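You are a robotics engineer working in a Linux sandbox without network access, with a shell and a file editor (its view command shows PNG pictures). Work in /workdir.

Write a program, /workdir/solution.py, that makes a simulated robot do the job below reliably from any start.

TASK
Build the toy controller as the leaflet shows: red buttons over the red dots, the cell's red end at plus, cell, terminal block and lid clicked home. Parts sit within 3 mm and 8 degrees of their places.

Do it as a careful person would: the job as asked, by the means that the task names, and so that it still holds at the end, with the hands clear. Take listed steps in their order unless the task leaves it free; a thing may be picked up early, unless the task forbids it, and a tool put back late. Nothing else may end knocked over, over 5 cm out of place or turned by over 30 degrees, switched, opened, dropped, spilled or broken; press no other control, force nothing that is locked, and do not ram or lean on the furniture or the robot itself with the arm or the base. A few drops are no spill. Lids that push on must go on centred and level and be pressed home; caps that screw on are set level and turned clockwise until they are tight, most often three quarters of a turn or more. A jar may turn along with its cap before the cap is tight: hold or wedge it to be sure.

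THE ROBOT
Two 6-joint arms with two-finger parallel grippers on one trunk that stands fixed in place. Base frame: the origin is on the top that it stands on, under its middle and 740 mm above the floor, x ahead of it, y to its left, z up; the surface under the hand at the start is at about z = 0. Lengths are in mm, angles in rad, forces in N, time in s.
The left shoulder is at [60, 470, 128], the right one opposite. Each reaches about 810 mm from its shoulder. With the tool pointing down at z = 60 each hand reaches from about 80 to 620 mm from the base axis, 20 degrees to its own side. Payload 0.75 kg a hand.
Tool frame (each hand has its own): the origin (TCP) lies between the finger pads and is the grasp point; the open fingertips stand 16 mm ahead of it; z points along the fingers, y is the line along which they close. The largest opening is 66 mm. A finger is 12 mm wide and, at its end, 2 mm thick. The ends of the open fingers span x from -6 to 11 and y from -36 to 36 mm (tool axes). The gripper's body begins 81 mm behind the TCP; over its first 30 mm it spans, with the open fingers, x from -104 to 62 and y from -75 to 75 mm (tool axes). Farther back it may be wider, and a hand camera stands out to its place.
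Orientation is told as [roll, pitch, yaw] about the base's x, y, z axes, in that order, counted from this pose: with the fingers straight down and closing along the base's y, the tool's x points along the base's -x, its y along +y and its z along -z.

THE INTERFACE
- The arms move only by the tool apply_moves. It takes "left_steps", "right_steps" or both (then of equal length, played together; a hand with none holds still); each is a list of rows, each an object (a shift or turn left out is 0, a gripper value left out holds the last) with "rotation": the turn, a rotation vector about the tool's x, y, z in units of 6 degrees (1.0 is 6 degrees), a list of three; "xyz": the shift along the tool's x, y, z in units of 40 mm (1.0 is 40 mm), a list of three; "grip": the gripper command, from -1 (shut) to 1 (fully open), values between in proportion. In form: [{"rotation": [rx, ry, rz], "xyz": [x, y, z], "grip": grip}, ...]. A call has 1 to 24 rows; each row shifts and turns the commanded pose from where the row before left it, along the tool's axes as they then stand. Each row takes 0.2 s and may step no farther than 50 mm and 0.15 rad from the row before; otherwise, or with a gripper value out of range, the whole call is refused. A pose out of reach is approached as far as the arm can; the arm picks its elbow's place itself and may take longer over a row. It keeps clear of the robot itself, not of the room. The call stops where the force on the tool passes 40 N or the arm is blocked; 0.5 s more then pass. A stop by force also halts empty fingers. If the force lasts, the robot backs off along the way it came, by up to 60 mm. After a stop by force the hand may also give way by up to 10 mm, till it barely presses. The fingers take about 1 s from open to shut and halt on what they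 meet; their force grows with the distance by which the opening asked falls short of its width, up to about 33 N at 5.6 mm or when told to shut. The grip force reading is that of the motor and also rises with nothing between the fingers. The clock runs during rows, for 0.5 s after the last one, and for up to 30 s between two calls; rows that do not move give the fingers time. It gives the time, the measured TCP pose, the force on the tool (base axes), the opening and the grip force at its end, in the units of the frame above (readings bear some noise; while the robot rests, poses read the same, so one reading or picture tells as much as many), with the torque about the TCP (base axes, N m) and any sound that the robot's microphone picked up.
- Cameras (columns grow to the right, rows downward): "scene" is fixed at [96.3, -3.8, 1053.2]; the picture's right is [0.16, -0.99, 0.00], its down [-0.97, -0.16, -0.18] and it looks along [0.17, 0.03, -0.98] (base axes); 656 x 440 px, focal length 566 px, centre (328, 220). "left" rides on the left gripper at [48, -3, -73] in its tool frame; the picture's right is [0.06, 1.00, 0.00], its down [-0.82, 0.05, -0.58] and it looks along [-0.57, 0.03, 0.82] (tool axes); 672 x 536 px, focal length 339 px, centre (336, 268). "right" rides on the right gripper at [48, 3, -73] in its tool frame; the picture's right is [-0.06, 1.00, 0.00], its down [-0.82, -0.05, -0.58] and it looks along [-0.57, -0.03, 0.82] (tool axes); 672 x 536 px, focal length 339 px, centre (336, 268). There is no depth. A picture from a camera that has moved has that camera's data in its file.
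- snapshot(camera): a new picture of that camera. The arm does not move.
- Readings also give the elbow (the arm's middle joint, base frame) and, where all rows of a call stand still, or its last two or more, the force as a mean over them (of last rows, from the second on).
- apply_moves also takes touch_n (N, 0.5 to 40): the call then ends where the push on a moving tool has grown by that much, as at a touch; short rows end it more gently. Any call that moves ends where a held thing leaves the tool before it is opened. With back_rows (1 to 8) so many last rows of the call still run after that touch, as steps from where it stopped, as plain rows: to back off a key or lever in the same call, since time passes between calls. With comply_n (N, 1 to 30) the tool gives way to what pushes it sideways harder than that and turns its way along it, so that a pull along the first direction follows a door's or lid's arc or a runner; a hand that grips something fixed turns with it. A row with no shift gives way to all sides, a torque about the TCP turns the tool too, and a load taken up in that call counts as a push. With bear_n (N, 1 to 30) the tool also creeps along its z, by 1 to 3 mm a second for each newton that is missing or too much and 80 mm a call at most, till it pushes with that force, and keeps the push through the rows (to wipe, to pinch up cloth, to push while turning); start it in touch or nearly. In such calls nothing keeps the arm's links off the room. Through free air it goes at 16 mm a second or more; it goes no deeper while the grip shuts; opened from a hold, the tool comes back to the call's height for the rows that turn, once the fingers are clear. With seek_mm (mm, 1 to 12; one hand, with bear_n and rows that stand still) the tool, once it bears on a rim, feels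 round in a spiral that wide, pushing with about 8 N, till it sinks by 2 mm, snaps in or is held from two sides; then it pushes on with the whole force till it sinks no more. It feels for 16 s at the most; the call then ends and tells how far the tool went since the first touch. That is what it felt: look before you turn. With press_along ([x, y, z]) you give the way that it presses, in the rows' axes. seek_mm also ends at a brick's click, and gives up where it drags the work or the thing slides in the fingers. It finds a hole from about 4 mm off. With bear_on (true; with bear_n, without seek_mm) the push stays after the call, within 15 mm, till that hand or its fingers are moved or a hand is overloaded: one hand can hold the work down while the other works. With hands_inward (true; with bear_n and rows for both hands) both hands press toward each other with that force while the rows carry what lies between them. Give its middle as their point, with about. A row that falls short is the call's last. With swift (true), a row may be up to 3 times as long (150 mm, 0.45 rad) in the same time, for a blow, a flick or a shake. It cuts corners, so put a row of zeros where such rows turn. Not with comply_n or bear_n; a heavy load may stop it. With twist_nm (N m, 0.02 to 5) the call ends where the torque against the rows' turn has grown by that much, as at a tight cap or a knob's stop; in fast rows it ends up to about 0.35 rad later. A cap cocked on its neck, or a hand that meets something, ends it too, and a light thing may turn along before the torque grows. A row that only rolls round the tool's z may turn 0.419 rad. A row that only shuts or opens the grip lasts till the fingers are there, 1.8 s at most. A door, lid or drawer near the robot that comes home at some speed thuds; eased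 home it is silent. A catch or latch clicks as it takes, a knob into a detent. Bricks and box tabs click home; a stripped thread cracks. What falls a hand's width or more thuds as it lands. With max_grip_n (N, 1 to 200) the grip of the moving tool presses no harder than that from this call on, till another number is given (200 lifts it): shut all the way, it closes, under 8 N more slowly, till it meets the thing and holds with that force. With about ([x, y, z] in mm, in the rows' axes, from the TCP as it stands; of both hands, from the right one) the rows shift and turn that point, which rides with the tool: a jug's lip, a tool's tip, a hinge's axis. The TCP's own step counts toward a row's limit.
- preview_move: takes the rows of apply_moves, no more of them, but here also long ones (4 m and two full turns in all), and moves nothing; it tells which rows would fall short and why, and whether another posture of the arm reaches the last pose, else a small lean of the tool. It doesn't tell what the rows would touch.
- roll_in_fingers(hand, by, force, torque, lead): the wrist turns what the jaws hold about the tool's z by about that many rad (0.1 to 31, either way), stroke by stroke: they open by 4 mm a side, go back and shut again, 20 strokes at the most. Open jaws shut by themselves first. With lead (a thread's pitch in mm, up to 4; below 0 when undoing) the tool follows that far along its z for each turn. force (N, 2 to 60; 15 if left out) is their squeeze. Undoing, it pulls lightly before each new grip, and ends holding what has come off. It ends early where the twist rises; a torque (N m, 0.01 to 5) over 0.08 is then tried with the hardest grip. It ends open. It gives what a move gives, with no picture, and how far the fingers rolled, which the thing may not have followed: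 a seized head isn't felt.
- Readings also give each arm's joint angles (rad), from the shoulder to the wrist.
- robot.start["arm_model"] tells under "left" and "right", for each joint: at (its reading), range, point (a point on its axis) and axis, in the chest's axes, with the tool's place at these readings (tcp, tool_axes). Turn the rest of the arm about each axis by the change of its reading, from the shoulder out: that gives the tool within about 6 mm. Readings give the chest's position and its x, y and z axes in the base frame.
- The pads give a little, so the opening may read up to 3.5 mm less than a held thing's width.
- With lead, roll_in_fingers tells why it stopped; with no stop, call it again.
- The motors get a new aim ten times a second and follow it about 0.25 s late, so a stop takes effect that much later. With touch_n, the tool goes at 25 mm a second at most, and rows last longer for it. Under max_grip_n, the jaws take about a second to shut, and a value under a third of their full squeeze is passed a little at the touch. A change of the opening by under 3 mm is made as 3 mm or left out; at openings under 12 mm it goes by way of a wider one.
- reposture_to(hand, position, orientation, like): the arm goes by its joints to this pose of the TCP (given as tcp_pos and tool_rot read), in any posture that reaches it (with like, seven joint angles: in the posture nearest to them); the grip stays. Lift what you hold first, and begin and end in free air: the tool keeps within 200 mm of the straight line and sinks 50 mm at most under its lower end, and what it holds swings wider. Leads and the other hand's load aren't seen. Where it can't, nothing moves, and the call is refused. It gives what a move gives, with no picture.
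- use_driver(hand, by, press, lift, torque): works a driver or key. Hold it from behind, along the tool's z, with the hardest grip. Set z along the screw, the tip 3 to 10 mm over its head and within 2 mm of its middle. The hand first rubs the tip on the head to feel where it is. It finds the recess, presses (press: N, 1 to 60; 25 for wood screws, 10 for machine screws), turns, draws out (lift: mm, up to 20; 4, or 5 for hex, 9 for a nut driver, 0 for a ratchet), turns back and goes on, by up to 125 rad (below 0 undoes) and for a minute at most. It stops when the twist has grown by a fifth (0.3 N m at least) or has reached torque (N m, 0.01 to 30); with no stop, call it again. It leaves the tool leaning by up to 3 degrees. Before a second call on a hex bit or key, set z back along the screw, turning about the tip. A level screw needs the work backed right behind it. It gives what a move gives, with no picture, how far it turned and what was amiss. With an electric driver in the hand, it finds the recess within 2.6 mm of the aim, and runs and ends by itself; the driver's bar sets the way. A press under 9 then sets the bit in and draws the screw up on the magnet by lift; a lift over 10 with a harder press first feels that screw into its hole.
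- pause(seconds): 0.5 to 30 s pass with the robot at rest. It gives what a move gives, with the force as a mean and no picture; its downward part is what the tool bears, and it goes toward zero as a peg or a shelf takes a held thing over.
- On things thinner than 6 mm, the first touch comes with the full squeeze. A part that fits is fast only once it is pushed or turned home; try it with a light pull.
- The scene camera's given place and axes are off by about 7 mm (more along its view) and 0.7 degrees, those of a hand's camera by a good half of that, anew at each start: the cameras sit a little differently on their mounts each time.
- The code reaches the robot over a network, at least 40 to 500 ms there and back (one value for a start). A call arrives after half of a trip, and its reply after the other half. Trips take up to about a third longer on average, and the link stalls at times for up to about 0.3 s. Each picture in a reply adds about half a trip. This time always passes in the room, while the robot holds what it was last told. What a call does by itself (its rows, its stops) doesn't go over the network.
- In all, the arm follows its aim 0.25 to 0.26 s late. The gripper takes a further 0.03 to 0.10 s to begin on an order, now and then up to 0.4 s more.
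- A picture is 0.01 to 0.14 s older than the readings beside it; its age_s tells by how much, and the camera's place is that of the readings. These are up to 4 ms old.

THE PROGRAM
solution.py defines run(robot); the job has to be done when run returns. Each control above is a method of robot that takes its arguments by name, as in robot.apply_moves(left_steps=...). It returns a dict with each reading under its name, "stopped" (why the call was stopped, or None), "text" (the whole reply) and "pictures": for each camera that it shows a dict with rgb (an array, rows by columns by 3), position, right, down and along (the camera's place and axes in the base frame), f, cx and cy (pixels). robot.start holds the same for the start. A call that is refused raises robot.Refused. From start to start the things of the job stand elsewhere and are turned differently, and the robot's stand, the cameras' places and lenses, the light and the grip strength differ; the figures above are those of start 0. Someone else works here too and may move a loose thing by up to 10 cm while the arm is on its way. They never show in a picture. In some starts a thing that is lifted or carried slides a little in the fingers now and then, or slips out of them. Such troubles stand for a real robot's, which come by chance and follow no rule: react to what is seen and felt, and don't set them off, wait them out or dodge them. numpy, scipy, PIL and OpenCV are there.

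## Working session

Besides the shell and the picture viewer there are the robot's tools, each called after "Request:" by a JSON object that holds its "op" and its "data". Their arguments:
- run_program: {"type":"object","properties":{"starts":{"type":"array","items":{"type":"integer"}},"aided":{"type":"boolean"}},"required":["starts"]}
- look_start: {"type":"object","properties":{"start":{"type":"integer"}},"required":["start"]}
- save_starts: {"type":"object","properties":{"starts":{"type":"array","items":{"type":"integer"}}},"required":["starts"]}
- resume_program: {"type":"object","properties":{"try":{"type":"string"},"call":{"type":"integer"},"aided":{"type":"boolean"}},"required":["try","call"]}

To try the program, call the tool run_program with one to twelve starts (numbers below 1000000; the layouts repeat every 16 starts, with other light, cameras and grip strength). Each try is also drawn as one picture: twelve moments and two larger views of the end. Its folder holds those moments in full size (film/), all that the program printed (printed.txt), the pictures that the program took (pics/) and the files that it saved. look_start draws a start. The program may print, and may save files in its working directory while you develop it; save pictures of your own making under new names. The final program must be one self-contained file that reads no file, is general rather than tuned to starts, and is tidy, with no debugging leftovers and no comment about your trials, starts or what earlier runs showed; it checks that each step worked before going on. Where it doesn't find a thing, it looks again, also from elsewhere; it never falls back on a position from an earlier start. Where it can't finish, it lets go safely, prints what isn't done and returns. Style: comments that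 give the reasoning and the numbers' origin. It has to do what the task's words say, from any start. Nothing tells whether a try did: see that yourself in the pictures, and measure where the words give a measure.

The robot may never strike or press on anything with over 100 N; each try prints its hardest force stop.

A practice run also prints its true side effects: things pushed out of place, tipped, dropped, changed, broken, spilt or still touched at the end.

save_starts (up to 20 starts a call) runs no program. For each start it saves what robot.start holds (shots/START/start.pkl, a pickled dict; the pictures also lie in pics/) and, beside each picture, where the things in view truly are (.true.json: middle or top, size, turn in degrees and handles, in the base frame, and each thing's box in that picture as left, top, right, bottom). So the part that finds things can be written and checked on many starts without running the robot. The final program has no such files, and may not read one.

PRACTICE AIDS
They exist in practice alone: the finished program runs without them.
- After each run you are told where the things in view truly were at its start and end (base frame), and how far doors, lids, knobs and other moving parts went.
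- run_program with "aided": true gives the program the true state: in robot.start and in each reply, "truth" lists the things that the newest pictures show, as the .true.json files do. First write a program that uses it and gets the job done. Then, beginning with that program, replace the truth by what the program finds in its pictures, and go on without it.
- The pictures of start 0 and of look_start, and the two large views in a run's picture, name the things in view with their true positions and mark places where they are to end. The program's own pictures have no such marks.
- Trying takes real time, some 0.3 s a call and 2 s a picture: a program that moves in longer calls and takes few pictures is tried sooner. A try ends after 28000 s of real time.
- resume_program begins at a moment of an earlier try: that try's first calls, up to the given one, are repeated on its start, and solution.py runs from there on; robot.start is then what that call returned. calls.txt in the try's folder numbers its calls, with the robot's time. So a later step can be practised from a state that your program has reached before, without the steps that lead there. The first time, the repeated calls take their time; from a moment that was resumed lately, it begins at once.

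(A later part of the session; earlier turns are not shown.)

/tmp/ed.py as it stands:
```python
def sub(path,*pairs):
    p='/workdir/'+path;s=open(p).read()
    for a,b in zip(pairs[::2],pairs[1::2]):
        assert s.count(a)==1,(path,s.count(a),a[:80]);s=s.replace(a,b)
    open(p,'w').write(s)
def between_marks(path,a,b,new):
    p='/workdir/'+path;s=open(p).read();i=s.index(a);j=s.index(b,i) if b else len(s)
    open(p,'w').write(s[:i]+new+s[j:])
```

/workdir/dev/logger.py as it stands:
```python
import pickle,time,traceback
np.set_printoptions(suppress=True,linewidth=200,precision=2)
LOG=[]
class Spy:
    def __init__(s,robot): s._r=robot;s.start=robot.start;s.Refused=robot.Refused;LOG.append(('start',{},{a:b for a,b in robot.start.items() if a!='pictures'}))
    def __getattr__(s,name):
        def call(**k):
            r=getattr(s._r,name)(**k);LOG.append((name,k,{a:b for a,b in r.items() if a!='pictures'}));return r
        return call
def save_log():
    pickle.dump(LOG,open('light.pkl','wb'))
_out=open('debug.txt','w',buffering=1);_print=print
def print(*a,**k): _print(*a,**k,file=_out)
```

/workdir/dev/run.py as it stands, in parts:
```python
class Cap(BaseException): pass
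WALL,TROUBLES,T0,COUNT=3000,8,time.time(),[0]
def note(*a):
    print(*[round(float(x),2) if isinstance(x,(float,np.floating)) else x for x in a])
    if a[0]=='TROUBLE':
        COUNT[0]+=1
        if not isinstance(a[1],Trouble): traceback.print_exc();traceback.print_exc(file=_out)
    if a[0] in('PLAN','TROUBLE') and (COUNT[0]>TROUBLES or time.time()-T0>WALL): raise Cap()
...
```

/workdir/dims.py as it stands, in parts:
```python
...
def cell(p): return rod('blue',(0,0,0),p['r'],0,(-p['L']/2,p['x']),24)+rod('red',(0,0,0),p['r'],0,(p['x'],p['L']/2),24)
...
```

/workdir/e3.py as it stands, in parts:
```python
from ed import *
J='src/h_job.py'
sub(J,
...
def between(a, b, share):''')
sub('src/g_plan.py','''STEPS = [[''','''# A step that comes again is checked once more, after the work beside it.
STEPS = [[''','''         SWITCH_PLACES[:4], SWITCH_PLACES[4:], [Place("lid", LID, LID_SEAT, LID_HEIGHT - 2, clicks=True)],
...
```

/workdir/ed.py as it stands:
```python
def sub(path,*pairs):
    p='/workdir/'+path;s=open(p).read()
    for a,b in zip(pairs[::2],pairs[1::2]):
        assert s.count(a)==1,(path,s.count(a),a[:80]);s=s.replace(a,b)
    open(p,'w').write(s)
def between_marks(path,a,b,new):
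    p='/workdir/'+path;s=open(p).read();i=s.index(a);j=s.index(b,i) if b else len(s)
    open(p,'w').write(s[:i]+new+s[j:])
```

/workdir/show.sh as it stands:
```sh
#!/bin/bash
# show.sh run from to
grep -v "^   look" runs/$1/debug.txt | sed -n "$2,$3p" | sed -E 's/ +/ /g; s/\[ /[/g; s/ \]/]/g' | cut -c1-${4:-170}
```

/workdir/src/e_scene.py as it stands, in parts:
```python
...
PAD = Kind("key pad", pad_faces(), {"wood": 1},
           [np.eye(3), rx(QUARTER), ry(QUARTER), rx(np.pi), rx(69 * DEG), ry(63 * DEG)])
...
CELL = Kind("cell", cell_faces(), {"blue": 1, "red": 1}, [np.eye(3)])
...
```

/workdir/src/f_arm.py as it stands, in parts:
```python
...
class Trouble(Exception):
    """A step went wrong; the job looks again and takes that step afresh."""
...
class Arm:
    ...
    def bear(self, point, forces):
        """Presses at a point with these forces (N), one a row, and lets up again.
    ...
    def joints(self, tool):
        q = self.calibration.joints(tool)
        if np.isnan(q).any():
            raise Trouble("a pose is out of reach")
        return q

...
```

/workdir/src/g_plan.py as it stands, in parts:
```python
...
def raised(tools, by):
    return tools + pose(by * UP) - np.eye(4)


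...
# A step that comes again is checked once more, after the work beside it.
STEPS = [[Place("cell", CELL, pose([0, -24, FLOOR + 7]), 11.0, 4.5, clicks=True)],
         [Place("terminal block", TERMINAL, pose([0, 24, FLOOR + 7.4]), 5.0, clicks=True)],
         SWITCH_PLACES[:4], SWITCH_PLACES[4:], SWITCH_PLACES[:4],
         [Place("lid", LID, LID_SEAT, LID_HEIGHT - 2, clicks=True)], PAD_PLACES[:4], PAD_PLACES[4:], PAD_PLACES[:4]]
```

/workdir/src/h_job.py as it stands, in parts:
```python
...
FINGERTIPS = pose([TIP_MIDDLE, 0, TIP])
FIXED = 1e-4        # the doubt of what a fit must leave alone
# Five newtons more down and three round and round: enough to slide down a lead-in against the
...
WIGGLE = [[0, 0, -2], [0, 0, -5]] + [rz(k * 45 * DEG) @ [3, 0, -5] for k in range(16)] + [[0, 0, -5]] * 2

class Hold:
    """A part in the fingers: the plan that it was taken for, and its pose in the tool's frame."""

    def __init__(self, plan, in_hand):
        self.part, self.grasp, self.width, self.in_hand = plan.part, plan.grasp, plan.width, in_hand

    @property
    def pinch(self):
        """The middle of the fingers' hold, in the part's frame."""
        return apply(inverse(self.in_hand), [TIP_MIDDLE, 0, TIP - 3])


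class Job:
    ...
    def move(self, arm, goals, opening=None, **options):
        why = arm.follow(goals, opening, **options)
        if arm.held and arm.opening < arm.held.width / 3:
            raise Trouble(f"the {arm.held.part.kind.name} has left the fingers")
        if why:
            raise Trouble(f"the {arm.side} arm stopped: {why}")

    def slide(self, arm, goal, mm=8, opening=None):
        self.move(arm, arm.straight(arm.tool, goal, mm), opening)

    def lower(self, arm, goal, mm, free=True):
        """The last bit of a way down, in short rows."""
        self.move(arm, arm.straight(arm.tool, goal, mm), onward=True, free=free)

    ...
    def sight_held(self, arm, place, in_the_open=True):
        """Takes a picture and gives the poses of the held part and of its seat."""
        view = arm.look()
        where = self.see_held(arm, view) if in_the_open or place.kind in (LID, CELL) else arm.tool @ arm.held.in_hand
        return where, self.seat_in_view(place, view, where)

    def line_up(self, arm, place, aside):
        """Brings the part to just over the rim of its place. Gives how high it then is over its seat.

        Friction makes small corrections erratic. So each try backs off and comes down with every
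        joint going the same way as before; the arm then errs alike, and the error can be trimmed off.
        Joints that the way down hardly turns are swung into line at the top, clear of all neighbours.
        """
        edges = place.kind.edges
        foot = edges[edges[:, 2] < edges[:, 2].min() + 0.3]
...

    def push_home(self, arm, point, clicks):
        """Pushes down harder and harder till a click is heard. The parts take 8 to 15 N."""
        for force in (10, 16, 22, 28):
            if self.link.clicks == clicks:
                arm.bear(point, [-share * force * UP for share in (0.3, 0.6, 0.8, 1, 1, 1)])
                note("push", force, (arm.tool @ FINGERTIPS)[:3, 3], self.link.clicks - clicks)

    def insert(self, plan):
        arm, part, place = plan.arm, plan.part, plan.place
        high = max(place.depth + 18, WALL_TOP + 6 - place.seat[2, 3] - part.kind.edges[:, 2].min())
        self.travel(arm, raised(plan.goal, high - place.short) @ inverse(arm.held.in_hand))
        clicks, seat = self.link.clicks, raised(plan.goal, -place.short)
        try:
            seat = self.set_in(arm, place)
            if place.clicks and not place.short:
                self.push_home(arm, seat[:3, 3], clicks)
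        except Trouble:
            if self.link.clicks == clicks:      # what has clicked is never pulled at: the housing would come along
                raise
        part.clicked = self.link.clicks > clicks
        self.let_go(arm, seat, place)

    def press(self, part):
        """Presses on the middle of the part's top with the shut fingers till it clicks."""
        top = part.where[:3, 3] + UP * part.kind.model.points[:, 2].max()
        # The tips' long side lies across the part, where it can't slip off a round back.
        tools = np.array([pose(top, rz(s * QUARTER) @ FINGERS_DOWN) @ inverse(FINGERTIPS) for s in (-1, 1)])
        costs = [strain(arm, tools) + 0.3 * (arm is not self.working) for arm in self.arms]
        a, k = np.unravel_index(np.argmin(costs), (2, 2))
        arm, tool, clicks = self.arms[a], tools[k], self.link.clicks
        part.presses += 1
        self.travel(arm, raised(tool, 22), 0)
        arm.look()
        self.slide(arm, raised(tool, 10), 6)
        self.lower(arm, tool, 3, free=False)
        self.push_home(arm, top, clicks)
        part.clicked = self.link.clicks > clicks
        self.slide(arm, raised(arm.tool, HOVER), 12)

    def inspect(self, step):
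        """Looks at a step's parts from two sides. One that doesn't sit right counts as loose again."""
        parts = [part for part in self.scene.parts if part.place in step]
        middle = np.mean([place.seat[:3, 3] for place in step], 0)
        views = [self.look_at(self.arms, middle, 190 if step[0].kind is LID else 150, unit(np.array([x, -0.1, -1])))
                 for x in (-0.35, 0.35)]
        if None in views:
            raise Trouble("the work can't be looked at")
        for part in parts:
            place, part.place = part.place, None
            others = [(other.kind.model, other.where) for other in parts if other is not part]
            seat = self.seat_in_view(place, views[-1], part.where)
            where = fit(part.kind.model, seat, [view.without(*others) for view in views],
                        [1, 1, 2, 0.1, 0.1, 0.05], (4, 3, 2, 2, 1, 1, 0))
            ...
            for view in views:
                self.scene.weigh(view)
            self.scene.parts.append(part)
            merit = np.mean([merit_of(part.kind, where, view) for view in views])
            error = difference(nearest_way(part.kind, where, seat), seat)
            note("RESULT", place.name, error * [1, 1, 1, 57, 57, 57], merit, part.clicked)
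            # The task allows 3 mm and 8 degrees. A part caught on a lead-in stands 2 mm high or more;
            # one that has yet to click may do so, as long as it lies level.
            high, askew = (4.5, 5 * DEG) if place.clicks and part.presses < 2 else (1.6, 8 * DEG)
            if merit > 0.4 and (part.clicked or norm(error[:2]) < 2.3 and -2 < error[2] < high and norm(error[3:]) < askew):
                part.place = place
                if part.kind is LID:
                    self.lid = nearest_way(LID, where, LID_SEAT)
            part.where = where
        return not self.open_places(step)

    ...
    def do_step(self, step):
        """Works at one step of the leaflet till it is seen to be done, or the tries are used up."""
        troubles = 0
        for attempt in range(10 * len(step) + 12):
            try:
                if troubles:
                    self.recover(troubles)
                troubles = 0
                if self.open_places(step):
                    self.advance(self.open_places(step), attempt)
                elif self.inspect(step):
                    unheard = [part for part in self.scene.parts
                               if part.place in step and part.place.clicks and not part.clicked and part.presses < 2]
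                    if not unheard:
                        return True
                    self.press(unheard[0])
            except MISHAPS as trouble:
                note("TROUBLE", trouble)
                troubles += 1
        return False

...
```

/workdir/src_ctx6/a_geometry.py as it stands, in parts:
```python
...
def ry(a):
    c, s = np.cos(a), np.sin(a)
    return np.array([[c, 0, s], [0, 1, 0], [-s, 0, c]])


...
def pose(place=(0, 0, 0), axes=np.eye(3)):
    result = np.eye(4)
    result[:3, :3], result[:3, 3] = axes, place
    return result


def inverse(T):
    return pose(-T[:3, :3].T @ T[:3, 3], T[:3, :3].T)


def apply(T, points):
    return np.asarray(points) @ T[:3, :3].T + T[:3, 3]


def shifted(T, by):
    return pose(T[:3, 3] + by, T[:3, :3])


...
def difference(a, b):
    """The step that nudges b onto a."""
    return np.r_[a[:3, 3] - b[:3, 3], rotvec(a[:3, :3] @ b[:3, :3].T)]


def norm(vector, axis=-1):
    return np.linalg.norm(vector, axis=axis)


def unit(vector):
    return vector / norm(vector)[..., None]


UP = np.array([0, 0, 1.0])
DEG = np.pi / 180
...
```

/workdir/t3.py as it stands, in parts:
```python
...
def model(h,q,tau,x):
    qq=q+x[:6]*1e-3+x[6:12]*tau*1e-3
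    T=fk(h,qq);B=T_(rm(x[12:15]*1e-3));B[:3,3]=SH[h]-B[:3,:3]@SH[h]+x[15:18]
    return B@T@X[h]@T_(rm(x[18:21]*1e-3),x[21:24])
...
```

```bash
cd /workdir && cat > e4.py <<'EOF'
from ed import *
J='src/h_job.py'
between_marks(J,'    def line_up(','    def push_home(','''    def line_up(self, arm, place, over, lean=0.0):
        """Brings the part to `over` from its seat, leaning about its y. Gives the seat's pose and its height over it.

        Friction makes small corrections erratic. So each try backs off and comes down with every
        joint going the same way as before; the arm then errs alike, and the error can be trimmed off.
        Joints that the way down hardly turns are swung into line at the top, clear of all neighbours.
        """
        edges = place.kind.edges
        foot = edges[edges[:, 2] < edges[:, 2].min() + 0.3]
        _, seat = self.sight_held(arm, place)
        tool = shifted(seat @ pose(axes=ry(lean)), over) @ inverse(arm.held.in_hand)
        back = arm.joints(raised(tool, 16)) - arm.joints(tool)
        swing, trim = np.copysign(np.maximum(0.008 - abs(back), 0), back), np.zeros(6)
        for k in range(6):
            goal = arm.joints(tool) + trim
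            self.move(arm, [arm.q + share * back for share in (0.6, 1) if k > 0]
                      + [goal + back + share * swing for share in (1, 1, 0.4, 0)]
                      + [goal + share * back for share in (0.7, 0.4, 0.2, 0.06, 0)], free=False)
            where, seat = self.sight_held(arm, place)
            wanted = shifted(seat @ pose(axes=ry(lean)), over)
            gaps = apply(where, foot) - apply(wanted, foot)
            note("align", k, difference(where, wanted) * [1, 1, 1, 57, 57, 57], abs(gaps[:, :2]).max())
            if abs(gaps[:, :2]).max() < 0.5 + 0.1 * k and np.ptp(gaps[:, 2]) < 1.5:
                break
            if gaps[:, 2].min() > 5 and k > 0:
                raise Trouble(f"something is in the way of the {place.kind.name}")
            trim += (arm.joints(tool) - arm.q) * (0.8 if k == 0 else 0.5)
            tool = wanted @ inverse(arm.held.in_hand)
        return (where - seat)[2, 3]

    def set_in(self, arm, place):
        """Lowers the held part into its place, and gives the seat's pose.

        What is least sure is the part's shift along the fingers' faces, so later tries aim to either side.
        """
        clicks = self.link.clicks
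        for aside in (0, 0, 1.2, -1.2):
            height = self.line_up(arm, place, aside * unit(np.cross(arm.tool[:3, 1], UP)) + (place.depth + 2.5) * UP)
            self.lower(arm, raised(arm.tool, place.short - height - 0.7 * (place.kind is not PAD)), 2, free=False)
            for wiggled in (False, True):
                where, seat = self.sight_held(arm, place, in_the_open=False)
                error = difference(where, seat)
                note("down", wiggled, error * [1, 1, 1, 57, 57, 57], arm.reply[f"{arm.side}_ft_force"], self.link.clicks - clicks)
                enough = max(place.short + 1.5, place.depth / 2 + 0.3 if wiggled else place.depth / 3)
                if self.link.clicks > clicks or error[2] < enough and norm(error[3:]) < 5 * DEG:
                    return seat
                if not wiggled:
                    arm.bear(where[:3, 3], WIGGLE)
            self.slide(arm, raised(arm.tool, place.depth + 18 - error[2]), 6)
        raise Trouble(f"the {place.kind.name} doesn't go into its place")

    def set_in_cell(self, arm, place):
        """As set_in, for the cell. It has half a millimetre of play and wedges if an end lands on a contact.

        So it goes in as by hand: the held end first, pushed against its contact, which frees the other end.
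        """
        end = np.sign(arm.held.pinch[0])
        for _ in range(3):
            height = self.line_up(arm, place, [-end, 0, place.depth + 2.5], end * 4 * DEG)
            self.lower(arm, raised(arm.tool, place.depth - 3.3 - height), 2, free=False)
            def see(tag):
                where, seat = self.sight_held(arm, place)
                note("down", tag, end, difference(where, seat) * [1, 1, 1, 57, 57, 57], (arm.tool @ FINGERTIPS)[:3, 3], arm.reply[f"{arm.side}_ft_force"], self.link.clicks)
                return where, seat
            see("entry")
            held = apply(arm.tool @ arm.held.in_hand, arm.held.pinch)
            arm.bear(held, [[end * along, 0, -down] for along, down in CELL_PUSHES])
            where, seat = see("pushed")
            error = difference(where, seat)
            if error[2] < 7.5 and norm(error[3:]) < 7 * DEG:
                self.lower(arm, raised(seat, place.short) @ inverse(where) @ arm.tool, 1.5, free=False)
                see("level")
                for force in (4, 7):
                    arm.bear(held, [-share * force * UP for share in (0.4, 0.8, 1, 1, 1)])
                    see(force)
                return seat
            self.slide(arm, raised(arm.tool, place.depth + 18 - error[2]), 6)
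        raise Trouble("the cell doesn't go into its holder")

''')
sub(J,'''        """Brings the part to `over` from its seat, leaning about its y. Gives the seat's pose and its height over it.''',
'''        """Brings the part to `over` from its seat, leaning about its y. Gives how high it then is over the seat.''',
'''            seat = self.set_in(arm, place)
''','''            seat = self.set_in_cell(arm, place) if part.kind is CELL else self.set_in(arm, place)
''','''

class Hold:''','''# Newtons toward the contact and down: the cell's end finds its contact, then slides down along it.
CELL_PUSHES = (1.5, 0), (3, 0), (3, 0), (3, 0.5), (3, 2), (3, 3.5), (2, 4.5), (1.5, 4.5)


class Hold:''',
'''        """Presses on the middle of the part's top with the shut fingers till it clicks."""
        top = part.where[:3, 3] + UP * part.kind.model.points[:, 2].max()
''','''        """Presses on the part's top with the shut fingers till it clicks."""
        # A cell that lies aslant is pressed toward its high end; anywhere else would wedge it tighter.
        slant = part.where[2, 0] / DEG * (part.kind is CELL)
        top = apply(part.where, [np.sign(slant) * np.clip(3 * (abs(slant) - 2), 0, 17), 0, 0])
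        top += UP * part.kind.model.points[:, 2].max()
        note("press", slant, top)
''',
'''unit(np.array([x, -0.1, -1])))
                 for x in (-0.35, 0.35)]''','''unit(np.array(sight)))
                 for sight in ((-0.35, -0.4, -1), (0.35, 0.1, -1))]''',
'''            high, askew = (4.5, 5 * DEG) if place.clicks and part.presses < 2 else (1.6, 8 * DEG)
''','''            high, askew = (place.depth / 2 + 1, 14 * DEG) if place.clicks and part.presses < PRESSES else (1.6, 8 * DEG)
''','part.presses < 2]','part.presses < PRESSES]',
'''FIXED = 1e-4 ''','''PRESSES = 3         # a part that hasn't clicked by then is taken out again, unless it is seen to be home
FIXED = 1e-4 ''')
sub('src/g_plan.py','11.0, 4.5, clicks=True','12.6, 3.0, clicks=True')
EOF
python3 e4.py && cat > dev/short.py <<'EOF'
WALL=420
STEPS[:]=STEPS[:1]
def _survey(self,arm,round_=0,till=None,_s=Job.survey):
    if round_ or arm.side=='left': _s(self,arm,round_,CELL)
Job.survey=_survey
EOF
python3 build.py dev/logger.py dev/run.py dev/short.py
```

```text
2100 lines
```

Request:
{"op": "run_program", "data": {"starts": [2,3,6,10,14,5], "aided": true}}

```text
start 2: the program ran to its end; ended at 129 s after 72 calls; force stops 0; side effects: none; picture: runs/019_start2/film.png
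truly, at the start (base frame, mm): large micro switch middle [313.0, 282.0, 20.0], turned 101.0 degrees; large micro switch middle [210.0, 113.0, 20.0], turned 120.0 degrees; large micro switch middle [280.0, 187.0, 20.0], turned 56.0 degrees; large micro switch middle [480.0, 105.0, 20.0], turned 166.0 degrees; large micro switch middle [346.0, 187.0, 20.0], turned -49.0 degrees; large micro switch middle [418.0, 143.0, 20.0], turned -163.0 degrees; wooden key pad middle [296.0, -260.0, 21.0], turned 152.0 degrees; wooden key pad middle [308.0, -210.0, 21.0], turned -60.0 degrees; wooden key pad middle [363.0, -220.0, 21.0], turned 166.0 degrees; wooden key pad middle [394.0, -341.0, 21.0], turned 69.0 degrees; wooden key pad middle [321.0, -326.0, 21.0], turned -151.0 degrees; wooden key pad middle [251.0, -359.0, 21.0], turned 101.0 degrees; wooden key pad middle [448.0, -219.0, 21.0], turned -163.0 degrees; wooden key pad middle [422.0, -279.0, 21.0], turned 6.0 degrees; rechargeable cell middle [416.0, 265.0, 18.0], turned 46.0 degrees; terminal block middle [497.0, 181.0, 17.0], turned 21.0 degrees
truly, at the end (base frame, mm): large micro switch middle [313.0, 282.0, 20.0], turned 101.0 degrees; large micro switch middle [204.0, 166.0, 20.0], turned -46.0 degrees; large micro switch middle [210.0, 113.0, 20.0], turned 120.0 degrees; large micro switch middle [178.0, 236.0, 9.0], turned 143.0 degrees; large micro switch middle [280.0, 187.0, 20.0], turned 56.0 degrees; large micro switch middle [480.0, 105.0, 20.0], turned 166.0 degrees; large micro switch middle [346.0, 187.0, 20.0], turned -49.0 degrees; large micro switch middle [418.0, 143.0, 20.0], turned -163.0 degrees; wooden key pad middle [296.0, -260.0, 21.0], turned 152.0 degrees; wooden key pad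 middle [308.0, -210.0, 21.0], turned -60.0 degrees; wooden key pad middle [394.0, -341.0, 21.0], turned 69.0 degrees; wooden key pad middle [321.0, -326.0, 21.0], turned -151.0 degrees; wooden key pad middle [251.0, -359.0, 21.0], turned 101.0 degrees; wooden key pad middle [448.0, -219.0, 21.0], turned -163.0 degrees; wooden key pad middle [422.0, -279.0, 21.0], turned 6.0 degrees; rechargeable cell middle [258.0, -35.0, 21.0], turned -89.0 degrees
wall 229 cpu 28 troubles 0 rss 345

start 3: the program ran to its end; ended at 119 s after 65 calls; force stops 0; side effects: none; picture: runs/019_start3/film.png
truly, at the start (base frame, mm): large micro switch middle [189.0, 220.0, 9.0], turned -65.0 degrees; large micro switch middle [220.0, 168.0, 20.0], turned 97.0 degrees; large micro switch middle [151.0, 83.0, 9.0], turned 163.0 degrees; large micro switch middle [220.0, 275.0, 9.0], turned -60.0 degrees; large micro switch middle [325.0, 113.0, 20.0], turned -105.0 degrees; large micro switch middle [390.0, 152.0, 20.0], turned -53.0 degrees; large micro switch middle [487.0, 46.0, 20.0], turned -118.0 degrees; large micro switch middle [486.0, 209.0, 20.0], turned 75.0 degrees; wooden key pad middle [268.0, -250.0, 21.0], turned -90.0 degrees; wooden key pad middle [472.0, -247.0, 21.0], turned 28.0 degrees; wooden key pad middle [465.0, -333.0, 21.0], turned 21.0 degrees; wooden key pad middle [434.0, -395.0, 21.0], turned -114.0 degrees; wooden key pad middle [316.0, -305.0, 21.0], turned -144.0 degrees; wooden key pad middle [455.0, -288.0, 21.0], turned 124.0 degrees; wooden key pad middle [376.0, -332.0, 21.0], turned -116.0 degrees; wooden key pad middle [349.0, -409.0, 21.0], turned 127.0 degrees
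truly, at the end (base frame, mm): large micro switch middle [189.0, 220.0, 9.0], turned -65.0 degrees; large micro switch middle [220.0, 168.0, 20.0], turned 97.0 degrees; large micro switch middle [151.0, 83.0, 9.0], turned 163.0 degrees; large micro switch middle [220.0, 275.0, 9.0], turned -60.0 degrees; large micro switch middle [325.0, 113.0, 20.0], turned -105.0 degrees; large micro switch middle [390.0, 152.0, 20.0], turned -53.0 degrees; large micro switch middle [487.0, 46.0, 20.0], turned -118.0 degrees; large micro switch middle [486.0, 209.0, 20.0], turned 75.0 degrees; wooden key pad middle [268.0, -250.0, 21.0], turned -90.0 degrees; wooden key pad middle [472.0, -247.0, 21.0], turned 28.0 degrees; wooden key pad middle [465.0, -333.0, 21.0], turned 21.0 degrees; wooden key pad middle [434.0, -395.0, 21.0], turned -114.0 degrees; wooden key pad middle [316.0, -305.0, 21.0], turned -144.0 degrees; wooden key pad middle [455.0, -288.0, 21.0], turned 124.0 degrees; wooden key pad middle [376.0, -332.0, 21.0], turned -116.0 degrees; wooden key pad middle [349.0, -409.0, 21.0], turned 127.0 degrees
wall 207 cpu 21 troubles 0 rss 287

start 6: the program ran to its end; ended at 139 s after 70 calls; force stops 0; side effects: none; picture: runs/019_start6/film.png
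truly, at the start (base frame, mm): large micro switch middle [300.0, 336.0, 20.0], turned 169.0 degrees; large micro switch middle [257.0, 210.0, 20.0], turned 48.0 degrees; large micro switch middle [192.0, 280.0, 15.0], turned -37.0 degrees; large micro switch middle [204.0, 382.0, 9.0], turned 140.0 degrees; large micro switch middle [323.0, 176.0, 20.0], turned 79.0 degrees; large micro switch middle [358.0, 146.0, 20.0], turned -2.0 degrees; large micro switch middle [402.0, 285.0, 20.0], turned 176.0 degrees; large micro switch middle [411.0, 224.0, 20.0], turned -53.0 degrees; wooden key pad middle [263.0, -338.0, 7.0], turned 108.0 degrees; wooden key pad middle [445.0, -254.0, 21.0], turned 65.0 degrees; wooden key pad middle [473.0, -136.0, 21.0], turned 83.0 degrees; wooden key pad middle [384.0, -172.0, 21.0], turned -98.0 degrees; wooden key pad middle [365.0, -339.0, 7.0], turned -171.0 degrees; wooden key pad middle [388.0, -349.0, 7.0], turned -171.0 degrees; wooden key pad middle [335.0, -217.0, 21.0], turned 52.0 degrees; wooden key pad middle [279.0, -213.0, 21.0], turned -28.0 degrees
truly, at the end (base frame, mm): large micro switch middle [300.0, 336.0, 20.0], turned 169.0 degrees; large micro switch middle [257.0, 210.0, 20.0], turned 48.0 degrees; large micro switch middle [192.0, 280.0, 15.0], turned -37.0 degrees; large micro switch middle [204.0, 382.0, 9.0], turned 140.0 degrees; large micro switch middle [323.0, 176.0, 20.0], turned 79.0 degrees; large micro switch middle [358.0, 146.0, 20.0], turned -2.0 degrees; large micro switch middle [402.0, 285.0, 20.0], turned 176.0 degrees; large micro switch middle [411.0, 224.0, 20.0], turned -53.0 degrees; wooden key pad middle [263.0, -338.0, 7.0], turned 108.0 degrees; wooden key pad middle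 [445.0, -254.0, 21.0], turned 65.0 degrees; wooden key pad middle [473.0, -136.0, 21.0], turned 84.0 degrees; wooden key pad middle [384.0, -172.0, 21.0], turned -98.0 degrees; wooden key pad middle [365.0, -339.0, 7.0], turned -171.0 degrees; wooden key pad middle [388.0, -349.0, 7.0], turned -171.0 degrees; wooden key pad middle [335.0, -217.0, 21.0], turned 52.0 degrees; wooden key pad middle [279.0, -213.0, 21.0], turned -28.0 degrees
wall 230 cpu 24 troubles 0 rss 305

start 10: the program ran to its end; ended at 155 s after 70 calls; force stops 0; side effects: none; picture: runs/019_start10/film.png
truly, at the start (base frame, mm): large micro switch middle [174.0, 271.0, 9.0], turned -141.0 degrees; large micro switch middle [179.0, 157.0, 9.0], turned -23.0 degrees; large micro switch middle [188.0, 58.0, 9.0], turned -96.0 degrees; large micro switch middle [149.0, 208.0, 9.0], turned 62.0 degrees; large micro switch middle [302.0, 77.0, 20.0], turned -93.0 degrees; large micro switch middle [261.0, 155.0, 20.0], turned 14.0 degrees; large micro switch middle [355.0, 176.0, 20.0], turned 3.0 degrees; large micro switch middle [450.0, 77.0, 20.0], turned -53.0 degrees; wooden key pad middle [272.0, -373.0, 21.0], turned 172.0 degrees; wooden key pad middle [347.0, -267.0, 21.0], turned 144.0 degrees; wooden key pad middle [357.0, -353.0, 21.0], turned -174.0 degrees; wooden key pad middle [424.0, -299.0, 21.0], turned 58.0 degrees; wooden key pad middle [456.0, -362.0, 21.0], turned -44.0 degrees; wooden key pad middle [368.0, -305.0, 21.0], turned 5.0 degrees; wooden key pad middle [305.0, -408.0, 21.0], turned -130.0 degrees; wooden key pad middle [409.0, -404.0, 21.0], turned -125.0 degrees
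truly, at the end (base frame, mm): large micro switch middle [174.0, 271.0, 9.0], turned -141.0 degrees; large micro switch middle [179.0, 157.0, 9.0], turned -23.0 degrees; large micro switch middle [188.0, 58.0, 9.0], turned -96.0 degrees; large micro switch middle [149.0, 208.0, 9.0], turned 62.0 degrees; large micro switch middle [302.0, 77.0, 20.0], turned -93.0 degrees; large micro switch middle [261.0, 155.0, 20.0], turned 14.0 degrees; large micro switch middle [355.0, 176.0, 20.0], turned 3.0 degrees; large micro switch middle [450.0, 77.0, 20.0], turned -53.0 degrees; wooden key pad middle [272.0, -373.0, 21.0], turned 172.0 degrees; wooden key pad middle [347.0, -267.0, 21.0], turned 144.0 degrees; wooden key pad middle [357.0, -353.0, 21.0], turned -174.0 degrees; wooden key pad middle [424.0, -299.0, 21.0], turned 58.0 degrees; wooden key pad middle [456.0, -362.0, 21.0], turned -44.0 degrees; wooden key pad middle [368.0, -305.0, 21.0], turned 5.0 degrees; wooden key pad middle [305.0, -408.0, 21.0], turned -130.0 degrees; wooden key pad middle [409.0, -404.0, 21.0], turned -126.0 degrees
wall 277 cpu 30 troubles 0 rss 317

start 14: the program ran to its end; ended at 126 s after 71 calls; force stops 0; side effects: none; picture: runs/019_start14/film.png
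truly, at the start (base frame, mm): large micro switch middle [274.0, 273.0, 20.0], turned 119.0 degrees; large micro switch middle [210.0, 125.0, 20.0], turned 70.0 degrees; large micro switch middle [189.0, 205.0, 14.0], turned -179.0 degrees; large micro switch middle [308.0, 255.0, 20.0], turned -85.0 degrees; large micro switch middle [516.0, 153.0, 5.0], turned 78.0 degrees; large micro switch middle [348.0, 238.0, 20.0], turned -96.0 degrees; large micro switch middle [483.0, 241.0, 20.0], turned 3.0 degrees; large micro switch middle [528.0, 75.0, 14.0], turned -67.0 degrees; wooden key pad middle [380.0, -330.0, 21.0], turned 152.0 degrees; wooden key pad middle [452.0, -300.0, 21.0], turned -134.0 degrees; wooden key pad middle [433.0, -241.0, 21.0], turned 62.0 degrees; wooden key pad middle [302.0, -220.0, 21.0], turned -147.0 degrees; wooden key pad middle [271.0, -307.0, 21.0], turned -32.0 degrees; wooden key pad middle [406.0, -372.0, 21.0], turned 156.0 degrees; wooden key pad middle [325.0, -310.0, 18.0], turned -138.0 degrees; wooden key pad middle [408.0, -287.0, 21.0], turned 34.0 degrees
truly, at the end (base frame, mm): large micro switch middle [274.0, 273.0, 20.0], turned 119.0 degrees; large micro switch middle [210.0, 125.0, 20.0], turned 70.0 degrees; large micro switch middle [189.0, 205.0, 14.0], turned -179.0 degrees; large micro switch middle [308.0, 255.0, 20.0], turned -85.0 degrees; large micro switch middle [516.0, 153.0, 5.0], turned 78.0 degrees; large micro switch middle [348.0, 238.0, 20.0], turned -96.0 degrees; large micro switch middle [483.0, 241.0, 20.0], turned 3.0 degrees; large micro switch middle [528.0, 75.0, 14.0], turned -67.0 degrees; wooden key pad middle [380.0, -330.0, 21.0], turned 153.0 degrees; wooden key pad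 middle [452.0, -300.0, 21.0], turned -134.0 degrees; wooden key pad middle [433.0, -241.0, 21.0], turned 62.0 degrees; wooden key pad middle [302.0, -220.0, 21.0], turned -147.0 degrees; wooden key pad middle [271.0, -307.0, 21.0], turned -32.0 degrees; wooden key pad middle [406.0, -372.0, 21.0], turned 156.0 degrees; wooden key pad middle [325.0, -310.0, 18.0], turned -138.0 degrees; wooden key pad middle [408.0, -287.0, 21.0], turned 34.0 degrees
wall 221 cpu 27 troubles 0 rss 338

start 5: the program ran to its end; ended at 130 s after 70 calls; force stops 0; side effects: none; picture: runs/019_start5/film.png
truly, at the start (base frame, mm): large micro switch middle [282.0, 235.0, 20.0], turned 31.0 degrees; large micro switch middle [209.0, 203.0, 20.0], turned -22.0 degrees; large micro switch middle [188.0, 135.0, 9.0], turned -90.0 degrees; large micro switch middle [193.0, 316.0, 9.0], turned -117.0 degrees; large micro switch middle [429.0, 149.0, 20.0], turned 158.0 degrees; large micro switch middle [349.0, 224.0, 20.0], turned -164.0 degrees; large micro switch middle [429.0, 192.0, 20.0], turned -40.0 degrees; large micro switch middle [330.0, 96.0, 20.0], turned 80.0 degrees; wooden key pad middle [279.0, -272.0, 21.0], turned 137.0 degrees; wooden key pad middle [424.0, -194.0, 21.0], turned 62.0 degrees; wooden key pad middle [472.0, -198.0, 21.0], turned -93.0 degrees; wooden key pad middle [288.0, -373.0, 21.0], turned 104.0 degrees; wooden key pad middle [410.0, -353.0, 21.0], turned -103.0 degrees; wooden key pad middle [311.0, -319.0, 21.0], turned 0.0 degrees; wooden key pad middle [476.0, -257.0, 21.0], turned 27.0 degrees; wooden key pad middle [396.0, -261.0, 21.0], turned -109.0 degrees
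truly, at the end (base frame, mm): large micro switch middle [282.0, 235.0, 20.0], turned 31.0 degrees; large micro switch middle [209.0, 203.0, 20.0], turned -22.0 degrees; large micro switch middle [188.0, 135.0, 9.0], turned -90.0 degrees; large micro switch middle [193.0, 316.0, 9.0], turned -117.0 degrees; large micro switch middle [429.0, 149.0, 20.0], turned 158.0 degrees; large micro switch middle [349.0, 224.0, 20.0], turned -164.0 degrees; large micro switch middle [429.0, 192.0, 20.0], turned -40.0 degrees; large micro switch middle [330.0, 96.0, 20.0], turned 80.0 degrees; wooden key pad middle [279.0, -272.0, 21.0], turned 137.0 degrees; wooden key pad middle [424.0, -194.0, 21.0], turned 62.0 degrees; wooden key pad middle [472.0, -198.0, 21.0], turned -93.0 degrees; wooden key pad middle [288.0, -373.0, 21.0], turned 104.0 degrees; wooden key pad middle [410.0, -353.0, 21.0], turned -103.0 degrees; wooden key pad middle [311.0, -319.0, 21.0], turned 0.0 degrees; wooden key pad middle [476.0, -257.0, 21.0], turned 27.0 degrees; wooden key pad middle [396.0, -261.0, 21.0], turned -109.0 degrees
wall 226 cpu 25 troubles 0 rss 330
```

```bash
cd /workdir && for s in 2 3 6 10 14 5; do echo == $s; ./show.sh 019_start$s 1 300 150 | grep  "^down\|^RES\|^press\|^push\|TEXT\|TROUB" | head -42; done
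```

```text
== 2
down entry -1.0 [1.09 0.25 8.42 0.02 -4.14 0.04] [-14.73 -23.62 26.71] [1.1, -0.7, 4.3] 0
down pushed -1.0 [-0.31 0.25 4.12 0.02 -3.59 0.07] [-16.52 -23.72 22.56] [-2.1, 4.4, -0.7] 0
down level -1.0 [-0.27 -0.05 5.26 0. -0.28 0.41] [-16.45 -24.24 24.6] [-2.9, 8.2, 0.5] 0
down 4 -1.0 [-0.41 -0.16 3.46 -0. 0.01 0.41] [-15.56 -24.06 22.88] [-0.8, 1.9, -0.4] 0
down 7 -1.0 [-0.37 -0.2 0.97 -0. 0.16 0.31] [-16.63 -24.64 20.43] [-1.3, 5.6, -1.0] 0
RESULT cell [0.12 0.21 2.23 -0. -2.5 -0.02] 0.9 False
press 2.51 [0.88 -23.85 30.3]
 TEXT heard: snap
push 10 [2.66 -23.31 27.84] 1
RESULT cell [0.05 -0.04 0.39 0.01 -1.89 0.47] 0.96 True
== 3
down entry -1.0 [1.14 -0.26 10.32 -0. -3.78 0.14] [-11.85 -24.26 27.01] [0.5, -2.0, 2.2] 0
down pushed -1.0 [-0.13 0.39 5.02 -0.01 -3.59 0.4] [-13.58 -23.33 21.75] [-1.8, 3.3, 2.6] 0
down level -1.0 [0.1 0.29 5.26 -0. -0.56 0.07] [-12.99 -23.05 22.68] [-4.0, 12.6, 0.9] 0
down 4 -1.0 [-0.03 0.13 3.99 0. -0. 0.03] [-13.57 -23.66 21.53] [-4.5, 12.2, -0.7] 0
down 7 -1.0 [0.04 0.12 3.86 0. -0.07 0.04] [-13.09 -23.89 21.39] [-2.4, 6.9, 0.9] 0
RESULT cell [0.04 0.33 3.63 0.02 -3.3 0.21] 0.91 False
press 3.32 [4.18 -23.38 31.86]
 TEXT heard: snap
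push 10 [3.97 -24.8 28.19] 1
RESULT cell [-0.06 0.08 0.41 0. -0.24 -0.16] 0.95 True
== 6
down entry 1.0 [-0.57 0.61 9.71 -0.01 4. -0.12] [13.78 -23.17 27.51] [0.9, -0.3, 2.0] 0
down pushed 1.0 [-0.45 -0.83 5.99 -0.02 4.33 -0.09] [13.74 -25. 23.69] [-1.2, 2.2, 1.1] 0
down level 1.0 [-0.07 -0.25 4.65 0. -0.03 -0.03] [14.54 -24.09 23.49] [2.9, -7.9, 1.0] 0
down 4 1.0 [-0.62 -0.43 2.82 0. -0.25 -0.19] [13.87 -24.63 21.72] [3.0, -8.2, -2.2] 0
down 7 1.0 [-0.63 -0.46 2.85 0. -0.45 -0.21] [13.88 -24.61 21.8] [1.9, -7.7, -0.4] 0
RESULT cell [0.1 0.12 1.81 -0. -0.92 -0.01] 0.92 False
press 0.93 [-0.79 -24.16 29.81]
 TEXT heard: snap
push 10 [-0.86 -24.91 28.22] 1
RESULT cell [-0.17 -0.14 1.09 0. 0.99 -0.11] 0.92 True
== 10
down entry -1.0 [1.55 -0.47 10.5 -0. -4.04 0.12] [-12.74 -24.28 27.99] [0.4, -1.7, 2.1] 0
down pushed -1.0 [-0.21 0.39 4.73 -0.01 -3.28 0.28] [-15.35 -23.33 22.41] [0.9, -1.4, 2.1] 0
down level -1.0 [-0.1 0.23 6.02 -0. -0.47 0.42] [-14.88 -23.44 24.42] [-5.2, 13.1, -1.1] 0
down 4 -1.0 [-0.1 -0.03 4.11 -0. -0.05 0.34] [-15.26 -23.86 22.62] [-4.7, 10.9, -0.3] 0
down 7 -1.0 [-0.01 -0.33 4.16 0. 0.06 0.28] [-15.01 -24.14 22.69] [-4.2, 11.9, -2.1] 0
RESULT cell [-0.13 -0.06 2.82 0.01 -2.76 0.29] 0.95 False
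press 2.78 [2.62 -23.27 30.94]
 TEXT heard: snap
push 10 [2.45 -23.02 28.42] 1
RESULT cell [0.12 0.1 0.46 0. -0.17 0.04] 0.95 True
== 14
down entry -1.0 [1.32 0.42 10.23 0.01 -3.8 0.1] [-14.1 -23.34 27.42] [0.8, -1.8, 1.7] 0
down pushed -1.0 [-0.1 -0.36 4.49 0. -3.5 0.29] [-16.12 -24.48 21.76] [-1.0, 0.6, 0.6] 0
down level -1.0 [0.31 -0.27 5.71 0. -0.53 0.27] [-14.95 -23.67 23.77] [-3.1, 9.4, 0.3] 0
down 4 -1.0 [-0.76 0.03 7.36 0.01 -3.12 0.07] [-15.47 -23.76 24.46] [-3.9, 9.7, -1.5] 0
down 7 -1.0 [-0.19 -0.2 4.25 0.01 -3. 0.13] [-15.9 -24.76 21.39] [-3.3, 8.2, -1.1] 0
RESULT cell [0.11 0.19 3.25 0.03 -2.26 1.22] 0.8 False
press 2.28 [0.87 -23.86 31.28]
 TEXT heard: snap
push 10 [1.25 -23.86 28.01] 1
RESULT cell [-0.39 0.15 1.81 0.01 -2.55 0.4] 0.93 True
== 5
down entry -1.0 [0.63 0.27 9.24 0.02 -4. -0.24] [-13.38 -23.51 24.51] [0.4, -1.2, 1.9] 0
down pushed -1.0 [-0.19 0.52 6.2 0.01 -3.49 0.13] [-14.76 -23.51 21.59] [-0.3, 0.0, 3.1] 0
down level -1.0 [-0.16 0.44 5.93 0. -0.44 0.27] [-14.04 -22.98 22.06] [-3.9, 9.8, 0.3] 0
down 4 -1.0 [-0.15 0.02 5.04 0. -0.21 0.27] [-14.42 -23.39 21.24] [-3.9, 8.8, -0.2] 0
down 7 -1.0 [-0.15 0.02 5.04 0. -0.12 0.3] [-13.94 -23.38 21.25] [-2.5, 9.7, 0.2] 0
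RESULT cell [0.29 0.52 4.04 0.01 -3.36 0.24] 0.88 False
press 3.37 [4.88 -22.61 32.28]
 TEXT heard: snap
push 10 [5.32 -23.81 27.42] 1
RESULT cell [0.01 0.41 0.43 0. -0.78 0.07] 0.94 True
```

```bash
cd /workdir && cat > e5.py <<'EOF'
from ed import *
J='src/h_job.py'
between_marks(J,'            def see(tag):','            self.slide(arm, raised(arm.tool, place.depth + 18 - error[2]), 6)\n        raise Trouble("the cell','''            pinch = apply(arm.tool @ arm.held.in_hand, arm.held.pinch)
            arm.bear(pinch, [[end * along, 0, -down] for along, down in CELL_PUSHES])
            where, seat = self.sight_held(arm, place)
            error = difference(where, seat)
            note("down", end, error * [1, 1, 1, 57, 57, 57], (arm.tool @ FINGERTIPS)[:3, 3])
            if error[2] < 7.5 and norm(error[3:]) < 7 * DEG:        # both ends are below the contacts' lead-ins
                self.lower(arm, raised(seat, place.short) @ inverse(where) @ arm.tool, 1.5, free=False)
                arm.bear(pinch, [-force * UP for force in (2, 4, 6, 6, 6)])
                return seat
''')
EOF
python3 e5.py && sed -i 's/^WALL,TROUBLES,T0,COUNT=3000,8/WALL,TROUBLES,T0,COUNT=3000,8/' dev/run.py && python3 build.py dev/logger.py dev/run.py
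```

```text
2086 lines
```

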